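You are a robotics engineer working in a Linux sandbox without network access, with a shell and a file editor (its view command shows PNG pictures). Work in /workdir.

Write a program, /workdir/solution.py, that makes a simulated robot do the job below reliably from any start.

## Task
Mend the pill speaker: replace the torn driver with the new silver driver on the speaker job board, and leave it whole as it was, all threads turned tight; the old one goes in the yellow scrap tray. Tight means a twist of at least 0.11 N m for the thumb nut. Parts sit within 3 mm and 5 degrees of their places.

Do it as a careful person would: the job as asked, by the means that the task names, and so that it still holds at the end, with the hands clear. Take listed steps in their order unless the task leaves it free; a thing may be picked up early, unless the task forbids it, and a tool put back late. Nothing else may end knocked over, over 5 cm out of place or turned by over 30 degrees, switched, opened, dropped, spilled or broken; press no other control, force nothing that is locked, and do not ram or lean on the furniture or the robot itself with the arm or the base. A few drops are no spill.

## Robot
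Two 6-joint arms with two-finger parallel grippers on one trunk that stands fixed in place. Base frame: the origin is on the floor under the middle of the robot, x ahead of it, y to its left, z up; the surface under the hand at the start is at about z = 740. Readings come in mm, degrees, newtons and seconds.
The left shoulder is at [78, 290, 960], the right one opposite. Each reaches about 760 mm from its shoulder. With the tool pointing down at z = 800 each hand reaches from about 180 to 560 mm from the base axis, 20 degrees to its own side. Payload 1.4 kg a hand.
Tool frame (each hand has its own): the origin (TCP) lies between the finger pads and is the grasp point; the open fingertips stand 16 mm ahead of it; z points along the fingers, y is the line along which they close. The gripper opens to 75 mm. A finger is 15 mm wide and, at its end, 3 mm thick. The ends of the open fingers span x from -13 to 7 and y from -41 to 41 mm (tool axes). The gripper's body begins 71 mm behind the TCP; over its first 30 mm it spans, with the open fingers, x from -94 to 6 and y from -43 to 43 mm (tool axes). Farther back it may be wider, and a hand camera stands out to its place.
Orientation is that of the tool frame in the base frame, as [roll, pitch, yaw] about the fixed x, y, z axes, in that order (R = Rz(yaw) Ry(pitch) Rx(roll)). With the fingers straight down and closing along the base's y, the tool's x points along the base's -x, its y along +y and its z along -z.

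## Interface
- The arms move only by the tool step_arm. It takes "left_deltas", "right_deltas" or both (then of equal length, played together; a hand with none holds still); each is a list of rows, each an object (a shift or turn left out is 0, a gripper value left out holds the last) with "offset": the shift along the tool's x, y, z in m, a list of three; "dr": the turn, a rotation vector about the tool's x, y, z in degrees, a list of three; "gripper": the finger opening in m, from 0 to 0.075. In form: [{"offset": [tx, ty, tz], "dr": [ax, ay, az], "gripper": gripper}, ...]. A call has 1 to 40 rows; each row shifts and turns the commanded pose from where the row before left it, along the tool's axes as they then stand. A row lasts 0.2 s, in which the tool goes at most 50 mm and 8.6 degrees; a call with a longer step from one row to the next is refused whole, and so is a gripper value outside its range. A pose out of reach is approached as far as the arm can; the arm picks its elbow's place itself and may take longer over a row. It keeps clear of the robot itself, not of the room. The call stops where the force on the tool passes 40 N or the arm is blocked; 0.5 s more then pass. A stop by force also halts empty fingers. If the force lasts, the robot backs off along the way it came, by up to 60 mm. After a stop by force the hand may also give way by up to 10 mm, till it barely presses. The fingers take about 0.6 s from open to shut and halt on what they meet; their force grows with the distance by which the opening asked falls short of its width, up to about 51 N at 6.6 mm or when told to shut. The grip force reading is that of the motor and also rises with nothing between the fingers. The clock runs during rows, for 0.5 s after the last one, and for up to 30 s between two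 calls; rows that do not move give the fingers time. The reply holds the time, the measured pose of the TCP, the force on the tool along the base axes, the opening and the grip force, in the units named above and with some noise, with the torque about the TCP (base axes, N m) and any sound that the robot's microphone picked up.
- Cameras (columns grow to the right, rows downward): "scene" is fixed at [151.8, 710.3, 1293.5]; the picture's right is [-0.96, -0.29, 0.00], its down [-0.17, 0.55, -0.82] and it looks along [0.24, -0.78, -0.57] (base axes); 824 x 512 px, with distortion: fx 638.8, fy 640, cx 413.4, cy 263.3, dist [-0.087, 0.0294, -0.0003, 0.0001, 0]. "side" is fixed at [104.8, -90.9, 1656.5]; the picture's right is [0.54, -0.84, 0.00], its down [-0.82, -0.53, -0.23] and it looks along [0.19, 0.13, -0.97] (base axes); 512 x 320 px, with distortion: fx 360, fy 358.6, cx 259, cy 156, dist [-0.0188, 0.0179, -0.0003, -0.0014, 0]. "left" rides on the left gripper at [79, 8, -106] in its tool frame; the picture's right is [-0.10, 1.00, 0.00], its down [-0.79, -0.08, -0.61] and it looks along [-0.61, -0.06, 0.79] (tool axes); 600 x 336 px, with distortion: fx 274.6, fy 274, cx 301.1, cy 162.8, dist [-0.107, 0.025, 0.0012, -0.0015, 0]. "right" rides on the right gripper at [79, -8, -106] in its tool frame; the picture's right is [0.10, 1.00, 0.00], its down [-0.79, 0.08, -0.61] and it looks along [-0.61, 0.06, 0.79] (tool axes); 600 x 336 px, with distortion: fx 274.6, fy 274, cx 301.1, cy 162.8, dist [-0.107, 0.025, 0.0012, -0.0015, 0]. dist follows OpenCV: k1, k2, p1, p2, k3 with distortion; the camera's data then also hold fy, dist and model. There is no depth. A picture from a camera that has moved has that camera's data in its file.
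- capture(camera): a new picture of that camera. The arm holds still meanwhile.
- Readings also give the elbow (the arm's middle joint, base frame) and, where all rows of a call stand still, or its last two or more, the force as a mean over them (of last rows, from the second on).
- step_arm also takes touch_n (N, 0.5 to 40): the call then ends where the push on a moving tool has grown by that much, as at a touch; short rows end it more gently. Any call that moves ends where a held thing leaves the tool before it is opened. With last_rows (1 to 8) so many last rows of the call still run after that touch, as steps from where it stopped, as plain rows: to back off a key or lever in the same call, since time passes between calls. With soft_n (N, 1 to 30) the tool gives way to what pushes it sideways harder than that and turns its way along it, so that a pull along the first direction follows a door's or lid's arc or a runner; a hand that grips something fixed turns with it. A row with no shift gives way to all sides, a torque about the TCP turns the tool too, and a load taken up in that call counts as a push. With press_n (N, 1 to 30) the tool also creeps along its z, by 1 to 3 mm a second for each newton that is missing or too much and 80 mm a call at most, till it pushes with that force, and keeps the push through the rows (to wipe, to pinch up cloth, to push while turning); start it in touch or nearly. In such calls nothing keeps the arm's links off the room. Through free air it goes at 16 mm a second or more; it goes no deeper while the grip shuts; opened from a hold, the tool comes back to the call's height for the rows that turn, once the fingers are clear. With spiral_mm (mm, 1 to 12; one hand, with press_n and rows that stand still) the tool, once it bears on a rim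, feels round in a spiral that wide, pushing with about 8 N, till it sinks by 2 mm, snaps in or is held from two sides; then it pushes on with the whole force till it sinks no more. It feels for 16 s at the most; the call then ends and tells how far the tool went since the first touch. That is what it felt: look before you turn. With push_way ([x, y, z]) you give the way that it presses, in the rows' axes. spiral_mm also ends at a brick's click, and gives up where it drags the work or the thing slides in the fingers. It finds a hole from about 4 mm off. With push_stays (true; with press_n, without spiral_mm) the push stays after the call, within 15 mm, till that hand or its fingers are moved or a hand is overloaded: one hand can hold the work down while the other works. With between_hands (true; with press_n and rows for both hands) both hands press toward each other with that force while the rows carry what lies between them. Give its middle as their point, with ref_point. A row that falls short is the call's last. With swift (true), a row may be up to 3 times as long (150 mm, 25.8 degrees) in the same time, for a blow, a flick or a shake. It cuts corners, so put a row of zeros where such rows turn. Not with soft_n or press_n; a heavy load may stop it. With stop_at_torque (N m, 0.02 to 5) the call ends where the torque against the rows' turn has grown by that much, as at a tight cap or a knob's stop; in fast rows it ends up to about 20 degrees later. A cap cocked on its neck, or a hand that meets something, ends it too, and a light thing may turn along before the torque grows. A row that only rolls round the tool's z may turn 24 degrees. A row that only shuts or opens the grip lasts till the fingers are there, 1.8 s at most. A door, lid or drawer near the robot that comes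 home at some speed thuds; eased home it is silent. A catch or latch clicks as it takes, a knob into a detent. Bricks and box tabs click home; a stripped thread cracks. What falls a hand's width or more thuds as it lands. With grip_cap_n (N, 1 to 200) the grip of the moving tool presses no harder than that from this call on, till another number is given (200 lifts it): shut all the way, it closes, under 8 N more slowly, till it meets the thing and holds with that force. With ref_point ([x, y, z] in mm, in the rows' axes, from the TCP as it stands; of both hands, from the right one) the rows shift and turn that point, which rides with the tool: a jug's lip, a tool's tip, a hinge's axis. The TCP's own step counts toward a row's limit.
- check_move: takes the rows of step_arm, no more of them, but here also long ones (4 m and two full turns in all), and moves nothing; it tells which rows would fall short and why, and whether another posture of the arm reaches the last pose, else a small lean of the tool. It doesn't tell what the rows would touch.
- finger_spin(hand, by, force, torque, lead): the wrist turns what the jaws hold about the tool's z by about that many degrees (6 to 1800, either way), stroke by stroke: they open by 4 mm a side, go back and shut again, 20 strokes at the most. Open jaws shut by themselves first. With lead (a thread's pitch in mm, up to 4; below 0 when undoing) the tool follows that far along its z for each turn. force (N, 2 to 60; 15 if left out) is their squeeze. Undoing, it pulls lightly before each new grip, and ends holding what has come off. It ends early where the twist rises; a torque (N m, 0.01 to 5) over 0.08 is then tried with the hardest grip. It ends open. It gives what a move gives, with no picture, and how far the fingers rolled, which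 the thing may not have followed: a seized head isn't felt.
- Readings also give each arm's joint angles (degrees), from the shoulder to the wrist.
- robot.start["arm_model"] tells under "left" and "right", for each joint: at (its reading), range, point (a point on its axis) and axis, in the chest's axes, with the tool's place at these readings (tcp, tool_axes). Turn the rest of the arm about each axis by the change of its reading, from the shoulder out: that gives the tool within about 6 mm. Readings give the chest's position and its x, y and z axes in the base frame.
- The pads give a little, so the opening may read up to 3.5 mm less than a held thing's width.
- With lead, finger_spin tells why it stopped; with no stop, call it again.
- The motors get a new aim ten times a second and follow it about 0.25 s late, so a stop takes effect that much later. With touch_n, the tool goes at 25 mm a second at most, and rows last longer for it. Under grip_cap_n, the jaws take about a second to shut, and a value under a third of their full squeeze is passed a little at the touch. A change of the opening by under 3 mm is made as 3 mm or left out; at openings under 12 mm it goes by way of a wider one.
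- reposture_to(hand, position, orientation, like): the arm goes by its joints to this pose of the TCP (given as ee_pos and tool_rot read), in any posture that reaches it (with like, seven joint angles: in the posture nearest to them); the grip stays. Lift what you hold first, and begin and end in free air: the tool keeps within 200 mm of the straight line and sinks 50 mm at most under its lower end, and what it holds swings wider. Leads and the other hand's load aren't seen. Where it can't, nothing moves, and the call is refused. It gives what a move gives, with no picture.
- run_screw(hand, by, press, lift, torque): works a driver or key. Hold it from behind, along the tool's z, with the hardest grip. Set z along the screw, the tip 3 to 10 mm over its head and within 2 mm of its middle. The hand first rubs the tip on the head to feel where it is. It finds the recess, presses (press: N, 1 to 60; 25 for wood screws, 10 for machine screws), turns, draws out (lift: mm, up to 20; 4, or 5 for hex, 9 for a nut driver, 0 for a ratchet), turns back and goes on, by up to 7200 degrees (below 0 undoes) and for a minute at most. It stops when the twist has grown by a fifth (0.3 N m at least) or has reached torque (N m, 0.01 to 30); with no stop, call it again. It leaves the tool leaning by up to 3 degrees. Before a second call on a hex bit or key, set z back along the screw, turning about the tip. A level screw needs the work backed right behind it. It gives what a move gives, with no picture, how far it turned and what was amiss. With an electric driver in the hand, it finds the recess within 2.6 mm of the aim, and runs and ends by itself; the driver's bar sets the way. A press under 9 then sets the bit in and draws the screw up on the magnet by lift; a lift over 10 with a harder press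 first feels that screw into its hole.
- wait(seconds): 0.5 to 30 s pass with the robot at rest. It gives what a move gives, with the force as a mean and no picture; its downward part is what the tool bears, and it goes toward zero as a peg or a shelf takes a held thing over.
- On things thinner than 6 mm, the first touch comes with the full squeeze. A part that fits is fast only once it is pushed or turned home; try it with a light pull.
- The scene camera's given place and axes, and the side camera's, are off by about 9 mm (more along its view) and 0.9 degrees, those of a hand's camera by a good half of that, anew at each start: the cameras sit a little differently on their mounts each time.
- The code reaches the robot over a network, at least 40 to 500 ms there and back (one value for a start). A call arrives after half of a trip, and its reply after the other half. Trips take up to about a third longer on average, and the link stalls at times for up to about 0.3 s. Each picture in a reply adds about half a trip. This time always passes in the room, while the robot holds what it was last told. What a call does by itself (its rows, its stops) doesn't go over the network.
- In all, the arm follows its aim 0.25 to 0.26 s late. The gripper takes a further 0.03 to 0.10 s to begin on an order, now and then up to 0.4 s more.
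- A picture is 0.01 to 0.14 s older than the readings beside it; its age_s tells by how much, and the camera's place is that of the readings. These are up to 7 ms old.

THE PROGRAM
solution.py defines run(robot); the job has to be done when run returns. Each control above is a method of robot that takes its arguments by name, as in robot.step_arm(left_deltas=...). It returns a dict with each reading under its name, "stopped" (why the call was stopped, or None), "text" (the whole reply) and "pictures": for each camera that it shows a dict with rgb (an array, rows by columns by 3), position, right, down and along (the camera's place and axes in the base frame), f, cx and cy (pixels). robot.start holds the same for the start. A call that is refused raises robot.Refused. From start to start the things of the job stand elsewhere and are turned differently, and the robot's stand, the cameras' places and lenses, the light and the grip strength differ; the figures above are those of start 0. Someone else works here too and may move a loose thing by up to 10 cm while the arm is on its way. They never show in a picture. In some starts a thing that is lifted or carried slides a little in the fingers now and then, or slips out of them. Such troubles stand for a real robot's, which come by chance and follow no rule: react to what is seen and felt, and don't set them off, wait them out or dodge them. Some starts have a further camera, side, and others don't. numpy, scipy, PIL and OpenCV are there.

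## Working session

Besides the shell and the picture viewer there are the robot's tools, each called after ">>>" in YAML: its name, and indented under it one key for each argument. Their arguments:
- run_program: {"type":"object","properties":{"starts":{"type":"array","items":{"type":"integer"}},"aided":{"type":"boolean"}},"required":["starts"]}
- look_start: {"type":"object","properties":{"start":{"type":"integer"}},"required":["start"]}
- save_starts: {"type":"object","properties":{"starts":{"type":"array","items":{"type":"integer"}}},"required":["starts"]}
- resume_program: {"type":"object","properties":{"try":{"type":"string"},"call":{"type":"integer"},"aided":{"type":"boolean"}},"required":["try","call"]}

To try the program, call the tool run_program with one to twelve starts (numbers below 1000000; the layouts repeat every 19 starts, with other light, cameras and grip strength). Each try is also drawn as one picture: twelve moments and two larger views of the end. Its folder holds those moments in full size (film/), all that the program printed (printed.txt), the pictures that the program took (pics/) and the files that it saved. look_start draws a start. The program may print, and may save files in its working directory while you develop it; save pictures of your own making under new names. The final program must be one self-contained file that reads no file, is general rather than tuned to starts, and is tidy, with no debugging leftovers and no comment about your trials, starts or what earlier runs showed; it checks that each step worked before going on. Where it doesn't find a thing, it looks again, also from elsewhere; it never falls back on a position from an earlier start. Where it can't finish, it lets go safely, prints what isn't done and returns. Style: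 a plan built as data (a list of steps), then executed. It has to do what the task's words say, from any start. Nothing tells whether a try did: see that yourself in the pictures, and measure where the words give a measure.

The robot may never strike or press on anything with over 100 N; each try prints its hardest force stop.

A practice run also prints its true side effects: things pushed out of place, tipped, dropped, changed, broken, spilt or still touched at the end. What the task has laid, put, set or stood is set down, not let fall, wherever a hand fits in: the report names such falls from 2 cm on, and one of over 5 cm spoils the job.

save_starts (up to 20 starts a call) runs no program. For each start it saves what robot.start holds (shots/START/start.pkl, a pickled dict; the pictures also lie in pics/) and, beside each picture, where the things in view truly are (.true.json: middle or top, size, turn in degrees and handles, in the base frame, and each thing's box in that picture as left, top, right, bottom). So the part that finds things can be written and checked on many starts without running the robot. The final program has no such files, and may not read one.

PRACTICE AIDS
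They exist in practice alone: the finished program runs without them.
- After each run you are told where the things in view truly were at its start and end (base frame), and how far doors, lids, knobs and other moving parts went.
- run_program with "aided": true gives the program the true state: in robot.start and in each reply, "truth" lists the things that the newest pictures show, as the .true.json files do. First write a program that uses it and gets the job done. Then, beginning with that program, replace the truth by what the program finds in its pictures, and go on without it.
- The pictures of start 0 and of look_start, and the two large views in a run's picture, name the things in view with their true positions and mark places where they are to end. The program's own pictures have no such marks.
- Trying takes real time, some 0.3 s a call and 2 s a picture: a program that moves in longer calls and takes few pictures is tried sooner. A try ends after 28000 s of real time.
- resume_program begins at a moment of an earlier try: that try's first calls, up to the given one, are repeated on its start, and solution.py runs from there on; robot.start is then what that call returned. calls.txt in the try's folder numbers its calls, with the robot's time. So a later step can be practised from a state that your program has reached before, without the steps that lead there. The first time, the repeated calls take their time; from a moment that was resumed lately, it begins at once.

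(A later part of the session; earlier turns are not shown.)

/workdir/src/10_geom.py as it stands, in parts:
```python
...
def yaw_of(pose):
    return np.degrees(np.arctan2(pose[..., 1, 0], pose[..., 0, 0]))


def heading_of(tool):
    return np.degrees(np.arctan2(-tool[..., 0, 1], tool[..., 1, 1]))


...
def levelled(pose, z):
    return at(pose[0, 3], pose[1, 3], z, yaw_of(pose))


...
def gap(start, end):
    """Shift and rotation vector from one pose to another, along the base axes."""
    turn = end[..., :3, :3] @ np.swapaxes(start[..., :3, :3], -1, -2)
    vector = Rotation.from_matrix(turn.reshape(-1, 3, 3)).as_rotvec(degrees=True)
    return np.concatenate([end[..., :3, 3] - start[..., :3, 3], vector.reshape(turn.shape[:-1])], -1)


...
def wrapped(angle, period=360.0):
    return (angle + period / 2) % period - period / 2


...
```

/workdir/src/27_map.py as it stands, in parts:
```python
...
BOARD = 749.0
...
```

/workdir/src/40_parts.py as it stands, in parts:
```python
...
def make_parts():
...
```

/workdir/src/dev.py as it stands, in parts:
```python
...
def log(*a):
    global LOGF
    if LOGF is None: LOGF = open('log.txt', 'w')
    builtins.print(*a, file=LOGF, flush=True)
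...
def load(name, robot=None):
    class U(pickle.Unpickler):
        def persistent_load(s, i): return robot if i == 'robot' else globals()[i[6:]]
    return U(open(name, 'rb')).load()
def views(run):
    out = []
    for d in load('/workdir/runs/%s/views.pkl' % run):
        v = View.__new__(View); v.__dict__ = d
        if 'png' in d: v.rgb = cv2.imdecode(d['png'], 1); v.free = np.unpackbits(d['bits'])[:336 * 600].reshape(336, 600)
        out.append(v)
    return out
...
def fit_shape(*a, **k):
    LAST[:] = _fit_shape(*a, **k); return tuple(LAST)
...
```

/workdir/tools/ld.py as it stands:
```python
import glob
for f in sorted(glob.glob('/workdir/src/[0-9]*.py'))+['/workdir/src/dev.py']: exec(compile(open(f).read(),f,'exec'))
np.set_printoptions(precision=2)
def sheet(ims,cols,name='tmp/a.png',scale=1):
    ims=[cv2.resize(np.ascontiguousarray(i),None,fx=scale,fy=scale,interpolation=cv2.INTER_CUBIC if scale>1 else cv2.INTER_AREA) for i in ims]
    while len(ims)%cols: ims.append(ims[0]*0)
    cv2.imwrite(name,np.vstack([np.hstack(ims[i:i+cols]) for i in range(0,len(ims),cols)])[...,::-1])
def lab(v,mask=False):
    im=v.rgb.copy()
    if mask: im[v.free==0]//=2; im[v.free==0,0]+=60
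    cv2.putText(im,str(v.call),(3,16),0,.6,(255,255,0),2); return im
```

```bash
cd /workdir
cat > tools/g1.py <<'E'
exec(open('tools/ld.py').read())
import re
for run in ['034_start2','034_start4','045_start6','045_start7','045_start8','045_start9','045_start12']:
    txt=open('runs/%s/log.txt'%run).read(); S={int(a):int(b) for a,b in re.findall(r'==== s(\d+) call (\d+)',txt)}
    F=load('runs/%s/fits.pkl'%run); vs={v.call:v for v in views(run)}; P=make_parts()
    print(run)
    for f in F:
        c=f['call']; step=max(k for k in S if S[k]<c)
        if step==8 and f['name']=='speaker' or step==12 and f['name']=='gasket' and len(f['a'])==1 or step==13 and f['name']=='speaker' or step==7 and f['name']=='speaker' or step==13 and f['name']=='plate' and len(f['a'])==1:
            v=vs[c]; v.free=np.unpackbits(f['free'])[:336*600].reshape(336,600)
            part=P['plate'] if step==7 or f['name']=='plate' else P['gasket']
            g=f['pose']@(part.seat if f['name']=='speaker' else np.eye(4))
            p,ag=fit_shape(v,g,part.edges,(3,3,5,5,5,3),3)
            t=[t for t in v.truth if part.name in t['name']]
            print('  s%d c%d %s z %.1f'%(step,c,part.name,p[2,3]-BOARD-part.seat[2,3]),'tilt',gap(levelled(p,0),p)[3:]@p[:3,:3],'ag %.2f'%ag,'head %.0f'%wrapped(heading_of(v.tool)-yaw_of(p)),'h %.0f'%(v.tool[2,3]-BOARD),'true',t and (t[0]['centre'][2],t[0]['tilt']))
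E
python tools/g1.py 2>&1 | head -70
```

```text
034_start2
  s7 c295 plate z -0.8 tilt [-1.27  0.07  0.  ] ag 0.60 head -89 h 102 true (796.0, 0)
  s8 c311 gasket z 1.0 tilt [ 2.47 -1.75  0.04] ag 0.91 head -180 h 91 true (787.0, 0)
  s12 c405 gasket z 10.9 tilt [-4.65 -6.51 -0.26] ag 0.84 head 179 h 85 true (797.0, 9)
  s12 c491 gasket z 10.9 tilt [-3.67 -6.57 -0.21] ag 0.86 head 180 h 85 true (797.0, 9)
  s12 c580 gasket z 3.5 tilt [ 3.09 -1.21  0.03] ag 0.88 head -179 h 88 true (789.0, 1)
  s13 c589 gasket z 3.3 tilt [ 0.88 -0.82  0.01] ag 0.63 head -90 h 92 true (789.0, 1)
  s13 c600 plate z -0.7 tilt [-1.09  0.    0.  ] ag 0.64 head -90 h 105 true (796.0, 0)
034_start4
  s7 c351 plate z -0.1 tilt [-1.44  0.07  0.  ] ag 0.68 head -90 h 102 true (796.0, 0)
  s8 c366 gasket z 3.0 tilt [ 0.41 -1.32  0.  ] ag 0.89 head -180 h 89 true (787.0, 0)
  s12 c515 gasket z 3.8 tilt [ 2.44 -0.99  0.02] ag 0.84 head 180 h 87 true (789.0, 1)
  s13 c525 gasket z 2.4 tilt [ 0.48 -0.24  0.  ] ag 0.68 head -91 h 93 true (789.0, 1)
  s13 c537 plate z 0.9 tilt [-1.11  0.96  0.01] ag 0.69 head -90 h 105 true (798.0, 1)
045_start6
  s7 c293 plate z -0.1 tilt [-1.09  0.05  0.  ] ag 0.67 head -91 h 97 true (796.0, 0)
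  s8 c309 gasket z 1.3 tilt [-1.39  1.33  0.02] ag 0.90 head -0 h 92 true (787.0, 0)
  s12 c403 gasket z 3.5 tilt [-3.71  1.14  0.04] ag 0.89 head 1 h 98 true (789.0, 3)
  s12 c488 gasket z 2.1 tilt [-1.98  0.26  0.  ] ag 0.90 head 1 h 98 true (789.0, 1)
  s13 c500 gasket z 2.4 tilt [-0.01 -1.34 -0.  ] ag 0.87 head -90 h 97 true (789.0, 1)
  s13 c512 gasket z 1.4 tilt [-5.16  0.44  0.02] ag 0.72 head -90 h 102 true (789.0, 1)
  s13 c526 plate z -0.2 tilt [-1.26 -0.05 -0.  ] ag 0.70 head -90 h 107 true (796.0, 0)
  s13 c597 gasket z 1.3 tilt [-0.02 -0.4  -0.  ] ag 0.86 head -90 h 108 true (787.0, 0)
  s13 c609 gasket z -0.3 tilt [-0.59  0.1   0.  ] ag 0.78 head -91 h 104 true (787.0, 0)
  s13 c623 gasket z 0.0 tilt [-0.09  0.12  0.  ] ag 0.78 head -91 h 103 true (787.0, 0)
  s13 c637 plate z -0.5 tilt [-1.21 -0.06 -0.  ] ag 0.77 head -90 h 108 true (796.0, 0)
045_start7
  s7 c253 plate z -0.1 tilt [-1.28  0.18  0.  ] ag 0.69 head -90 h 101 true (796.0, 0)
  s8 c269 gasket z 2.9 tilt [ 1.26 -1.97  0.02] ag 0.85 head -180 h 91 true (787.0, 0)
  s12 c374 gasket z 3.9 tilt [ 3.25 -1.37  0.04] ag 0.90 head 180 h 96 true (790.0, 0)
  s13 c385 gasket z 1.8 tilt [-0.08  0.22  0.  ] ag 0.80 head -90 h 98 true (790.0, 0)
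  s13 c399 gasket z 1.5 tilt [-0.4   0.07  0.  ] ag 0.74 head -90 h 97 true (790.0, 0)
  s13 c413 plate z -0.5 tilt [-1.54 -0.01 -0.  ] ag 0.76 head -90 h 106 true (796.0, 0)
045_start8
  s7 c313 plate z -0.6 tilt [-1.38 -0.16 -0.  ] ag 0.67 head -90 h 99 true (796.0, 0)
  s8 c329 gasket z 1.9 tilt [ 0.96  1.06 -0.01] ag 0.87 head -0 h 91 true (787.0, 0)
  s12 c423 gasket z 2.7 tilt [ 1.5   0.4  -0.01] ag 0.77 head -0 h 98 true (789.0, 3)
  s13 c433 gasket z 1.3 tilt [-1.58 -0.1  -0.  ] ag 0.71 head -90 h 96 true (789.0, 3)
  s13 c444 plate z 1.1 tilt [-4.29 -0.3  -0.01] ag 0.77 head -91 h 107 true (798.0, 3)
045_start9
  s7 c263 plate z -0.6 tilt [-1.39  0.23  0.  ] ag 0.68 head -90 h 102 true (796.0, 0)
  s8 c278 gasket z 2.3 tilt [ 3.38 -1.53  0.05] ag 0.89 head 180 h 90 true (787.0, 0)
  s12 c407 gasket z 3.4 tilt [ 2.05 -1.34  0.02] ag 0.92 head -180 h 94 true (789.0, 3)
  s13 c416 gasket z 0.1 tilt [-6.39 -0.94 -0.05] ag 0.70 head -90 h 92 true (789.0, 3)
  s13 c426 plate z 0.8 tilt [-4.24  0.1   0.  ] ag 0.63 head -90 h 106 true (798.0, 3)
045_start12
  s7 c258 plate z 0.1 tilt [-1.3   1.19  0.01] ag 0.53 head -88 h 104 true (796.0, 0)
  s8 c274 gasket z 1.8 tilt [-0.45 -2.   -0.01] ag 0.83 head 179 h 90 true (787.0, 0)
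  s12 c361 gasket z 3.1 tilt [ 2.39 -2.34  0.05] ag 0.90 head 180 h 96 true (787.0, 0)
  s13 c370 gasket z 0.8 tilt [ 1.34  0.96 -0.01] ag 0.65 head -90 h 96 true (787.0, 0)
  s13 c386 gasket z 0.1 tilt [ 0.24  0.2  -0.  ] ag 0.68 head -91 h 100 true (787.0, 0)
  s13 c398 plate z 2.5 tilt [-1.03  1.51  0.01] ag 0.55 head -89 h 107 true (796.0, 0)
```

```bash
cd /workdir && wc -l src/*.py && cat src/60_skills.py
```

```text
   130 src/10_geom.py
   195 src/20_view.py
   127 src/25_fit.py
    40 src/27_map.py
   256 src/30_arm.py
    96 src/40_parts.py
   135 src/50_bench.py
   311 src/52_eyes.py
   175 src/55_plan.py
   392 src/60_skills.py
   158 src/70_job.py
   166 src/dev.py
  2181 total


# ---------------------------------------------------------------- handling

SWEEP = np.cumsum([0, 8, 16] + [22] * 8 + [16, 10, 5, 2.0])
SWEEP = SWEEP / SWEEP[-1]
HALF_STROKE, PITCH, THREAD = 108, 0.8, 5.0
TIGHT = 0.2     # N m


class Hands(Planner):
    """Taking, setting down and fitting parts."""

    def pick(self, part, way):
        """Look at a part, grip it and lift it free."""
        arm, housed = way.arm, self.housed(part)
        for _ in range(3):
            before = self.where(part)
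            self.travel(arm, raised(before @ way.grasp, part.hover), grip=part.opening)
            self.see(arm.look(), self.speaker if part.seated else part)
            if norm(gap(before, self.where(part))[:2]) < 6:
                break
        pose = self.where(part)
        goal, on_board = pose @ way.grasp, part.tips <= 0 and not housed
        drop = part.hover - 14 if part.size[2] > 30 else 18
        arm.approach(raised(goal, drop), 1.5, drop)
        arm.onward(arm.pose[2, 3] - goal[2, 3] + 6 * on_board, 5)
        if norm(gap(goal, arm.pose)[:3]) > 3.5:
            arm.move(raised(goal, -4 * on_board), speed=3, free=False)
        if arm.pose[2, 3] - goal[2, 3] > 5:
            raise Trouble(f"the fingers meet something beside the {part.name}")
        self.close_on(arm, part)
        part.held = inv(arm.pose) @ pose
        part.held[1, 3] -= placed(part.held, [0, 0, part.tips + 8])[1]
        if part.round and on_board and tilt_of(-goal) < 5:
            part.held[2, 3] = 16
        arm.part, part.seated, part.sag = part, False, 0.0
        self.see_held(arm, fresh=True)
        arm.load[2] = part.weight
        arm.move(raised(arm.pose, part.entry + 12 if housed else 8 if part is self.speaker else 16), speed=4, free=False)

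    @staticmethod
    def close_on(arm, part):
        arm.grip(0, part.force)
        if not -3.5 < arm.width - part.across < 2:
            raise Trouble(f"the fingers missed the {part.name}")

    def let_go(self, arm, part):
        """Ease the push, open and rise."""
        arm.load[:] = 0
        arm.part = part.held = None
        arm.send(arm.pushing(arm.joints, 0 * UP) + [{"gripper": min(75, part.across + 10) / 1000}], rest=0)
        tool = arm.pose
        arm.move(raised(tool, part.size[2] - part.tips + 12), speed=8, rest=0)
        arm.move(raised(tool, part.hover + 3), grip=part.opening)

    def settle(self, part):
        """The part needs no spot kept for it any more."""
        part.spot, self.pending = None, [other for other in self.pending if other is not part]

    def put(self, arm, spot, host=None):
        """Set the held part down at a pose, on the board or in a host."""
        part = arm.part
        self.travel(arm, raised(spot @ inv(part.held), 10 if part is self.speaker else 22 + part.sag))
        view, shown = self.see_held(arm)
        if host is not None:
            before = host.pose
            self.see(view, host)
            spot = levelled(host.pose @ inv(before) @ spot, spot[2, 3])
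        goal = spot @ inv(part.held)
        if part.sag:    # in a light grip, it levels itself as it comes down
            arm.grip(0, 15)
        arm.move(raised(goal, 8), speed=6, free=not part.sag)
        arm.load[2] = -1.5
        arm.move(raised(goal, -2), speed=3, free=False)
        if arm.pose[2, 3] - goal[2, 3] > (8 if shown else 18):
            self.clutter.append((spot, np.array(part.size[:2]) / 2, self.where(part)[2, 3]))
            raise Trouble(f"something lies under the {part.name}")
        part.pose = levelled(self.where(part), spot[2, 3])
        self.settle(part)
        self.let_go(arm, part)
        if not self.sees(arm.look(), part):
            self.visit(arm, part)

    def set_aside(self, arm):
        """Set the held part down where it can be taken up again."""
        part = arm.part
        taker = {"held": Way(EASY, arm, inv(part.held), None)}
        way = self.resting_place(part, taker, part is not self.speaker and self.givers(part) or taker)
        if way is None:
            raise Trouble(f"there is no room for the {part.name}")
        self.put(arm, way.pose)

    def fetch(self, part):
        """Take a part so that it can go where it belongs, changing hand or grasp on the board if need be."""
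        for _ in range(3):
            takers, givers = self.takers(part), self.givers(part)
            way = self.direct(takers, givers)
            relay = self.resting_place(part, takers, givers) if way is None or way.ease < 6 else None
            if way is not None and (relay is None or relay.ease < way.ease + 4):
                self.pick(part, way)
                return way
            if relay is None:
                break
            self.pick(part, relay)
            self.set_aside(relay.arm)
        raise Trouble(f"no hand can bring the {part.name} to its place")

    def carry_speaker(self, place):
        (way,), ease = self.carries(place[None])
        if ease[0] < -10:
            raise Trouble("no hand can move the speaker")
        self.pick(self.speaker, way)
        self.put(way.arm, place)

    @staticmethod
    def wiggle(arm, middle, radius):
        """Push the held part down lightly while it circles; the ends of a long one also swing to and fro."""
        angles = np.linspace(0, 4 * np.pi if arm.part.long else 2 * np.pi, 1 if not radius else 25 if arm.part.long else 13)
        swings = np.degrees(radius / STUD_X) * np.sin(1.5 * angles) * arm.part.long
        arm.load[2] = arm.part.weight - 3
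        arm.move(*at(radius * np.cos(angles), radius * np.sin(angles)) @ middle @ at(yaw=swings), speed=3, free=False)

    def aside(self, arm, hover, target):
        """A pose near one over a target from which the camera sees past the held part, and that is well in reach."""
        if abs(wrapped(heading_of(hover) - yaw_of(self.speaker.pose), 180)) < 45 and not arm.part.round:
            poses = hover @ at(-10, [62, -62], -10)
        else:
            pivot, ahead = pose_of(target, hover[:3, :3]), hover @ at(-16 - arm.part.size[1] / 2, 0, -10)
            poses = np.array([nudged(pivot, np.r_[0, 0, 0, -lean * hover[:3, 1]]) @ inv(pivot) @ ahead for lean in (0, 5, 10)])
        return poses[arm.solve(poses)[1].clip(None, 35).argmax()]

    def insert(self, arm, seat, entry):
        """Lower the held part onto a pose in the housing; it is free of the housing entry mm higher."""
        part, clear = arm.part, max(entry + 8, STUD_TOP + 12 - seat[2, 3])

        def goal():
            return self.speaker.pose @ seat @ inv(part.held)

        def height():
            return arm.pose[2, 3] - goal()[2, 3]

        for _ in range(4):
            self.travel(arm, self.aside(arm, raised(goal(), clear), (self.speaker.pose @ seat)[:3, 3]))
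            view, shown = self.see_held(arm)
            if not shown:
                raise Trouble(f"the {part.name} has moved in the fingers")
            self.see(view, self.speaker)
            arm.move(raised(goal(), clear + 5), speed=15)
            arm.approach(raised(goal(), entry + 4), 0.5, entry + 4)
            planned = goal()
            self.see_held(arm)
            if norm(gap(planned, goal())[:2]) > 2:
                arm.approach(raised(goal(), entry + 4), 0.5, entry + 4)
            arm.onward(height() + 3)
            for radius in (0, 1.2, 2.2, 3.2):
                if height() > part.slack:
                    self.wiggle(arm, raised(goal(), height()), radius)
            if height() < part.slack:
                return
            arm.load[2] = part.weight
            arm.move(raised(arm.pose, 15), speed=5, free=False)
        raise Trouble(f"the {part.name} doesn't go into its place")

    def fit(self, part):
        """Fetch a part, put it into its seat and see that it sits there."""
        way = self.fetch(part)
        arm, seat = way.arm, part.seat @ at(yaw=90 * round(yaw_of(inv(self.speaker.pose @ part.seat) @ way.pose) / 90))
        self.insert(arm, seat, part.entry)
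        arm.load[2] = part.weight - 5
        arm.move(self.speaker.pose @ seat @ inv(part.held), speed=3, free=False)
        part.pose = self.where(part)
        if part is self.grille:
            arm.part, part.held, part.seated = None, None, True
            self.press(arm)
            return self.let_go(arm, part)
        self.let_go(arm, part)
        found = self.match(arm.look(), part, self.speaker.pose @ seat, (3, 3, 2, 2, 2, 3))
        if found is not None:
            part.pose = found
        if found is None or not self.sits(part):
            raise Trouble(f"the {part.name} doesn't sit right")

    # -- the grille

    @staticmethod
    def press(arm):
        joints = arm.joints
        for force in (12, 22, 31, 15, 2):
            arm.send(arm.pushing(joints, -force * UP))

    def stance(self, holder, frame):
        """The poses of the holding and the pulling hand, and the share of outward pull, that keep the arms apart."""
        puller = holder.other
        for hold, pull in STANCES:
            joints = {holder: holder.solve(frame @ hold)[0], puller: puller.solve(frame @ at(-3, 0, 15) @ pull)[0]}
            if self.keep_clear(joints, {arm: 0 * UP for arm in self.arms}):
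                joints[puller] = puller.solve(frame @ pull)[0]
                for share in (0.04, 0.16, 0.28):
                    if self.keep_clear(joints, self.apart(holder, 32, (share - 0.04) * frame[:3, 0])):
                        return hold, pull, share
        return *STANCES[-1], 0.4

    @staticmethod
    def apart(holder, pull, outward):
        """The forces of both hands for a pull on the grille."""
        return {holder: -min(pull + 8, 33) * UP - pull * outward, holder.other: pull * (UP + outward)}

    def draw_apart(self, holder, outward):
        """Push down with one hand and draw up with the other, harder and harder, till the grille comes."""
        puller = holder.other
        joints, start = {arm: arm.joints for arm in self.arms}, puller.pose
        for pull in range(8, 33, 3):
            popped = self.push_both(joints, self.apart(holder, pull, outward))
            jump = puller.pose[2, 3] - start[2, 3]
            if popped or jump > 5 + 0.3 * pull:
                joints[puller] = puller.joints if jump > 15 else puller.solve(raised(start, 15))[0]
                self.push_both(joints, {holder: -12 * UP, puller: 2 * UP})
                holder.grip(75)
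                holder.send(holder.pushing(joints[holder], 0 * UP))
                return
        self.push_both(joints, {arm: 0 * UP for arm in self.arms})
        raise Trouble("the grille doesn't come off")

    def pull_grille(self):
        """One hand keeps the housing down while the other draws the grille off; returns that arm."""
        grille, (_, holder, _) = self.grille, self.pull()
        puller = holder.other
        self.visit(self.worker, self.speaker)
        frame = levelled(self.pull()[2], BOARD)
        self.park(self.worker)
        hold, pull, share = self.stance(holder, frame)
        for arm, over, pose in ((holder, HOLD_OUT @ hold, frame @ hold), (puller, PULL_OUT @ pull, frame @ pull)):
            self.cross(arm, frame @ over, grip=75)
            arm.approach(frame @ raised(over, -8), 2, 30)
            arm.move(pose, speed=10, free=False)
            if norm(gap(pose, arm.pose)[:3]) > 7:
                raise Trouble("the fingers meet something beside the speaker")
        for arm in (holder, puller):
            self.close_on(arm, grille)
        before = puller.pose
        self.draw_apart(holder, share * frame[:3, 0])
        # The grille's far end is kept down by the other hand, so it turns in the fingers as far as these spring up.
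        jump = max(0, puller.pose[2, 3] - before[2, 3])
        holder.move(frame @ HOLD_OUT @ hold, speed=12, free=False)
        self.park(holder)
        puller.load[2] = grille.weight
        for height in (20 + jump, 50 + 1.4 * jump):
            puller.move(raised(before, height), speed=6, free=False)
            if puller.pose[2, 3] < before[2, 3] + height - 9:
                puller.move(before, speed=4, free=False)
                raise Trouble("the housing comes up with the grille")
        grille.held, grille.seated, grille.sag = inv(before) @ self.where(grille), False, 1.4 * jump + 1
        puller.part = grille
        return puller

    def press_home(self):
        """See how high the ends of the grille stand, and press on it till it is down."""
        arm, speaker = self.worker, self.speaker
        for _ in range(5):
            self.visit(arm, speaker)
            ends = placed(speaker.pose, [[100, 0, 0], [-100, 0, 0]])[:, 2] - BOARD
            if ends.max() < 2:
                return
            spot = placed(speaker.pose, [np.clip(15 * (ends[0] - ends[1]), -60, 60), 0, 76])
            goal = hand_at(*spot, arm.bearing(spot))
            self.travel(arm, raised(goal, 25), grip=0)
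            arm.move(raised(goal, -3), speed=5, free=False)
            self.press(arm)
            arm.move(raised(goal, 30), speed=8)
        raise Trouble("the grille doesn't go home")

    # -- nuts

    def nut_centre(self, nut):
        return placed(self.where(nut), [0, 0, 18 + np.clip(nut.rise, 0, THREAD)])

    def stroke(self, arm, nut, swing, grip, step=None, **options):
        """Set the grip, then turn the hand about a nut till it is so far off the arm's bearing, swiftly or by steps."""
        centre = self.nut_centre(nut)
        facing = arm.bearing(centre)
        first = wrapped(heading_of(arm.pose) - facing)
        shares = np.linspace(0, 1, int(abs(swing - first) / step) + 2) if step else SWEEP
        if grip < nut.across:
            nut.rise += PITCH * (swing - first) / 360
            end = np.r_[nut.home - nut.walk, self.nut_centre(nut)[2]]
        else:
            end = centre + nut.landing
        poses = hand_at(*(centre + np.outer(shares, end - centre)).T, facing + first + (swing - first) * shares)
        if arm.solve(poses)[1].min() < -12:
            self.place = None
            raise Trouble(f"the {nut.name} is out of reach")
        rows, arm.unsure = [{"gripper": grip / 1000}] + arm.rows(arm.lead(poses)[1:], swift=not step), True
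        return arm.send(rows, rest=0, **(options if step else {"swift": True}))

    def see_nut(self, arm, nut):
        """See a nut on its stud; the speaker is taken to have moved with it."""
        guess = raised(self.where(nut), np.clip(nut.rise, 0, THREAD))
        pose = self.match(arm.look(), nut, guess, (3, 3, 0.01, 0, 0, 0))
        if pose is None:
            raise Trouble(f"the {nut.name} isn't on its stud")
        self.speaker.pose = at(*(pose - guess)[:2, 3]) @ self.speaker.pose

    def over_nut(self, arm, nut, swing):
        """Put the open fingers round a nut on its stud."""
        facing = arm.bearing(self.nut_centre(nut))
        self.travel(arm, hand_at(*self.nut_centre(nut) + [0, 0, 45], facing), grip=36)
        self.see(arm.look(), self.speaker)
        arm.move(hand_at(*self.nut_centre(nut) + [0, 0, 27], facing + swing))
        self.see_nut(arm, nut)
        goal = hand_at(*self.nut_centre(nut), facing + swing)
        nut.begin(goal)
        arm.move(raised(goal, 12), goal, speed=8)

    def swing_back(self, arm, nut, swing):
        """Open, turn back and see the nut again; learn from it how to land on the nut and leave it in its place."""
        self.stroke(arm, nut, swing, 36)
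        self.see_nut(arm, nut)
        centre = self.nut_centre(nut)
        nut.landing = np.clip(nut.landing - 0.6 * (arm.pose[:3, 3] - centre), -6, 6)
        nut.walk = np.clip(nut.walk + 0.4 * (centre[:2] - nut.home), -7, 7)

    def comes_off(self, arm, nut):
        """Lift the gripped nut, and see whether the plate stays behind."""
        here, speaker = arm.pose, self.speaker
        held = inv(here) @ at(*here[:2, 3], self.nut_centre(nut)[2] - 18)
        self.see(arm.look(), speaker)
        for lift in (26, 34):
            arm.move(raised(here, lift), speed=5, free=False)
            view = arm.look()
            view.hide(placed(view.tool @ held, nut.hull()), 4)
            pose = self.match(view, speaker, speaker.pose)
            if arm.pose[2, 3] > here[2, 3] + 16:
                if pose is None or norm(gap(speaker.pose, pose)[:3]) > 5 or arm.width < nut.across - 2.5:
                    break
                nut.held, nut.seated, arm.part = held, False, nut
                self.see_held(arm, fresh=True)
                return True
        arm.move(here, speed=4, free=False)
        return False

    def unscrew(self, nut):
        """Turn a nut off its stud; returns the arm that holds it."""
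        arm = self.worker
        self.over_nut(arm, nut, -HALF_STROKE)
        for _ in range(18):
            self.stroke(arm, nut, HALF_STROKE, 17)
            if nut.rise > THREAD and self.comes_off(arm, nut):
                return arm
            self.swing_back(arm, nut, -HALF_STROKE)
        raise Trouble(f"the {nut.name} doesn't come off")

    def start_nut(self, nut):
        """Fetch a nut, set it on its stud and turn it onto the thread under a light push."""
        arm = self.fetch(nut).arm
        heading = arm.bearing((self.speaker.pose @ nut.seat)[:3, 3]) + HALF_STROKE - 8
        self.insert(arm, nut.seat @ at(z=THREAD, yaw=heading - heading_of(self.speaker.pose @ inv(nut.held))), THREAD)
        arm.load[2], arm.part = -2, None
        nut.held, nut.seated, nut.rise = None, True, THREAD
        nut.begin(self.where(nut))
        self.stroke(arm, nut, -HALF_STROKE, 17, 7)
        arm.load[2] = 0

    def screw(self, nut):
        """Turn a nut down its stud till it is tight."""
        arm, idle = self.worker, [0.1]
        if nut.seated:
            self.over_nut(arm, nut, HALF_STROKE)
        else:
            self.start_nut(nut)
            self.swing_back(arm, nut, HALF_STROKE)
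        for _ in range(20):
            if nut.rise > 0.95:
                self.stroke(arm, nut, -HALF_STROKE, 17)
                idle.append(arm.twist)
            else:
                arm.grip(0, 40)
                if self.stroke(arm, nut, 32 - HALF_STROKE, 0, 5, stop_at_torque=0.1) and self.tighten(arm, np.median(idle)):
                    self.let_go(arm, nut)
                    return self.see_nut(arm, nut)
            self.swing_back(arm, nut, HALF_STROKE)
        raise Trouble(f"the {nut.name} doesn't get tight")

    @staticmethod
    def tighten(arm, idle):
        """Turn on in small steps till the twist is there."""
        for _ in range(8):
            start = arm.pose
            arm.send(arm.rows(arm.lead([start @ at(yaw=turn) for turn in (0, 2, 4)])[1:]))
            if arm.twist - idle > TIGHT:
                return True
        return False
```

```bash
cd /workdir && cat src/70_job.py
```

```text
# ---------------------------------------------------------------- the job

class Job(Hands):
    """The steps. Each goes on from whatever state it finds, so that it can be tried again."""

    def learn_cameras(self):
        for arm in self.arms:
            if arm.mount is arm.given_mount:
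                self.learn_camera(arm)
                self.park(arm)

    def get_ready(self):
        """Have the speaker at a good place, and both arms calibrated."""
        if self.origin is None:
            self.origin = self.speaker.pose
        if self.place is None or effort(self.place, self.speaker.pose[None])[0] > 0.45:
            place = self.choose_place()
            if effort(place, self.speaker.pose[None])[0] > 0.05:
                self.carry_speaker(place)
            self.place = self.speaker.pose
        first, second = sorted(self.arms, key=lambda arm: not arm.learned)
        if not second.learned:
            self.learn_arms((first, VIEWPOINTS[:5]), (second, VIEWPOINTS), (first, VIEWPOINTS[4:]))
            self.place = self.speaker.pose
            self.survey()
        if self.reallot() < -10:
            self.place = None
            raise Trouble("there is no room for the parts")

    def take_out(self, part):
        if part.seated or self.housed(part):
            self.get_ready()
            if part.seated and part is self.grille:
                arm = self.pull_grille()
            elif part.seated and part.round:
                arm = self.unscrew(part)
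            else:
                way = self.resting_place(part, self.takers(part), self.givers(part))
                if way is None:
                    raise Trouble(f"there is no room for the {part.name}")
                self.pick(part, way)
                arm = way.arm
            self.set_aside(arm)

    def in_tray(self, part):
        return not part.seated and (abs(placed(inv(self.tray.pose), part.pose[:3, 3])[:2]) < [34, 27]).all()

    def scrap(self, part):
        if not self.in_tray(part):
            if part.seated:
                self.get_ready()
            way = self.fetch(part)
            self.put(way.arm, way.pose, self.tray)
        if not self.in_tray(part):
            raise Trouble(f"the {part.name} isn't in the tray")

    def put_in(self, part):
        self.get_ready()
        if part.round:
            self.screw(part)
        elif not part.seated:
            if not self.sits(part):
                self.fit(part)
            part.seated = True
            self.settle(part)
        if part is self.grille:
            self.press_home()

    def put_back(self):
        """Stand the speaker where it was found, or as near to that as there is room."""
        places, room = self.spots(self.speaker, self.blocks(self.speaker))
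        places = np.vstack([self.origin[None], places[effort(self.origin, places) < 1.5]])
        free = self.room(placed_all(places, self.speaker.spine()[0]), self.blocks(self.speaker)) > 32
        costs = effort(self.origin, places) + 9 * ~(free & (self.carries(places)[1] > -10))
        if effort(self.origin, self.speaker.pose[None])[0] > costs.min() + 0.3:
            self.carry_speaker(places[costs.argmin()])

    def stand_clear(self):
        for arm in self.arms:
            self.park(arm)

    def free_hands(self):
        """Set down what the hands still hold, and take them off the work."""
        for arm in self.arms:
            part = arm.part
            arm.load[:] = 0
            arm.reset()
            if part is not None:
                arm.grip(0, part.force)
                if arm.width < part.across - 6:
                    part.pose, part.held, arm.part = self.where(part), None, None
                else:
                    arm.load[2] = part.weight
            elif not arm.parked:
                arm.grip(min(75, arm.width + 14))
        for arm in self.arms:
            if arm.pose[2, 3] < GRILLE_TOP + 25:
                arm.rise(25 if arm.part else GRILLE_TOP + 30 - arm.pose[2, 3])
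        for arm in self.arms:
            if arm.part is not None:
                self.set_aside(arm)

    def regroup(self):
        """After a trouble: free the hands, and see anew where everything is."""
        self.free_hands()
        if self.origin is not None:
            for part in self.loose():
                if part is not self.tray:
                    self.search(part)
            self.survey()

    def attempt(self, action, *arguments, tries=6):
        for count in range(tries):
            try:
                if count:
                    self.regroup()
                action(self, *arguments)
                return True
            except (Trouble, self.robot.Refused) as trouble:
                print(f"    trouble: {trouble}")
        return False


PLAN = [
    ("find where the cameras sit on the hands", Job.learn_cameras),
    ("find the speaker", Job.find_speaker),
    ("find the board, the tray and the new driver", Job.survey),
    ("bring the speaker within reach of both arms", Job.get_ready),
    ("pull the grille off", Job.take_out, "grille"),
    ("unscrew the first thumb nut", Job.take_out, "first nut"),
    ("unscrew the second thumb nut", Job.take_out, "second nut"),
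    ("take the clamp plate out", Job.take_out, "plate"),
    ("take the gasket out", Job.take_out, "gasket"),
    ("see which driver is torn", Job.tell_drivers_apart),
    ("put the torn driver into the scrap tray", Job.scrap, "torn driver"),
    ("put the new driver in", Job.put_in, "new driver"),
    ("put the gasket back", Job.put_in, "gasket"),
    ("put the clamp plate back", Job.put_in, "plate"),
    ("screw the second thumb nut tight", Job.put_in, "second nut"),
    ("screw the first thumb nut tight", Job.put_in, "first nut"),
    ("press the grille on", Job.put_in, "grille"),
    ("stand the speaker where it was", Job.put_back),
    ("take the hands clear", Job.stand_clear),
]


def run(robot):
    job = Job(robot)
    for index, (words, action, *names) in enumerate(PLAN):
        print(words)
        if not job.attempt(action, *[job.parts[name] for name in names]):
            job.attempt(Job.free_hands, tries=1)
            job.attempt(Job.stand_clear, tries=1)
            print("not done: " + "; ".join(step[0] for step in PLAN[index:]))
            return
    print("the speaker is mended")
```

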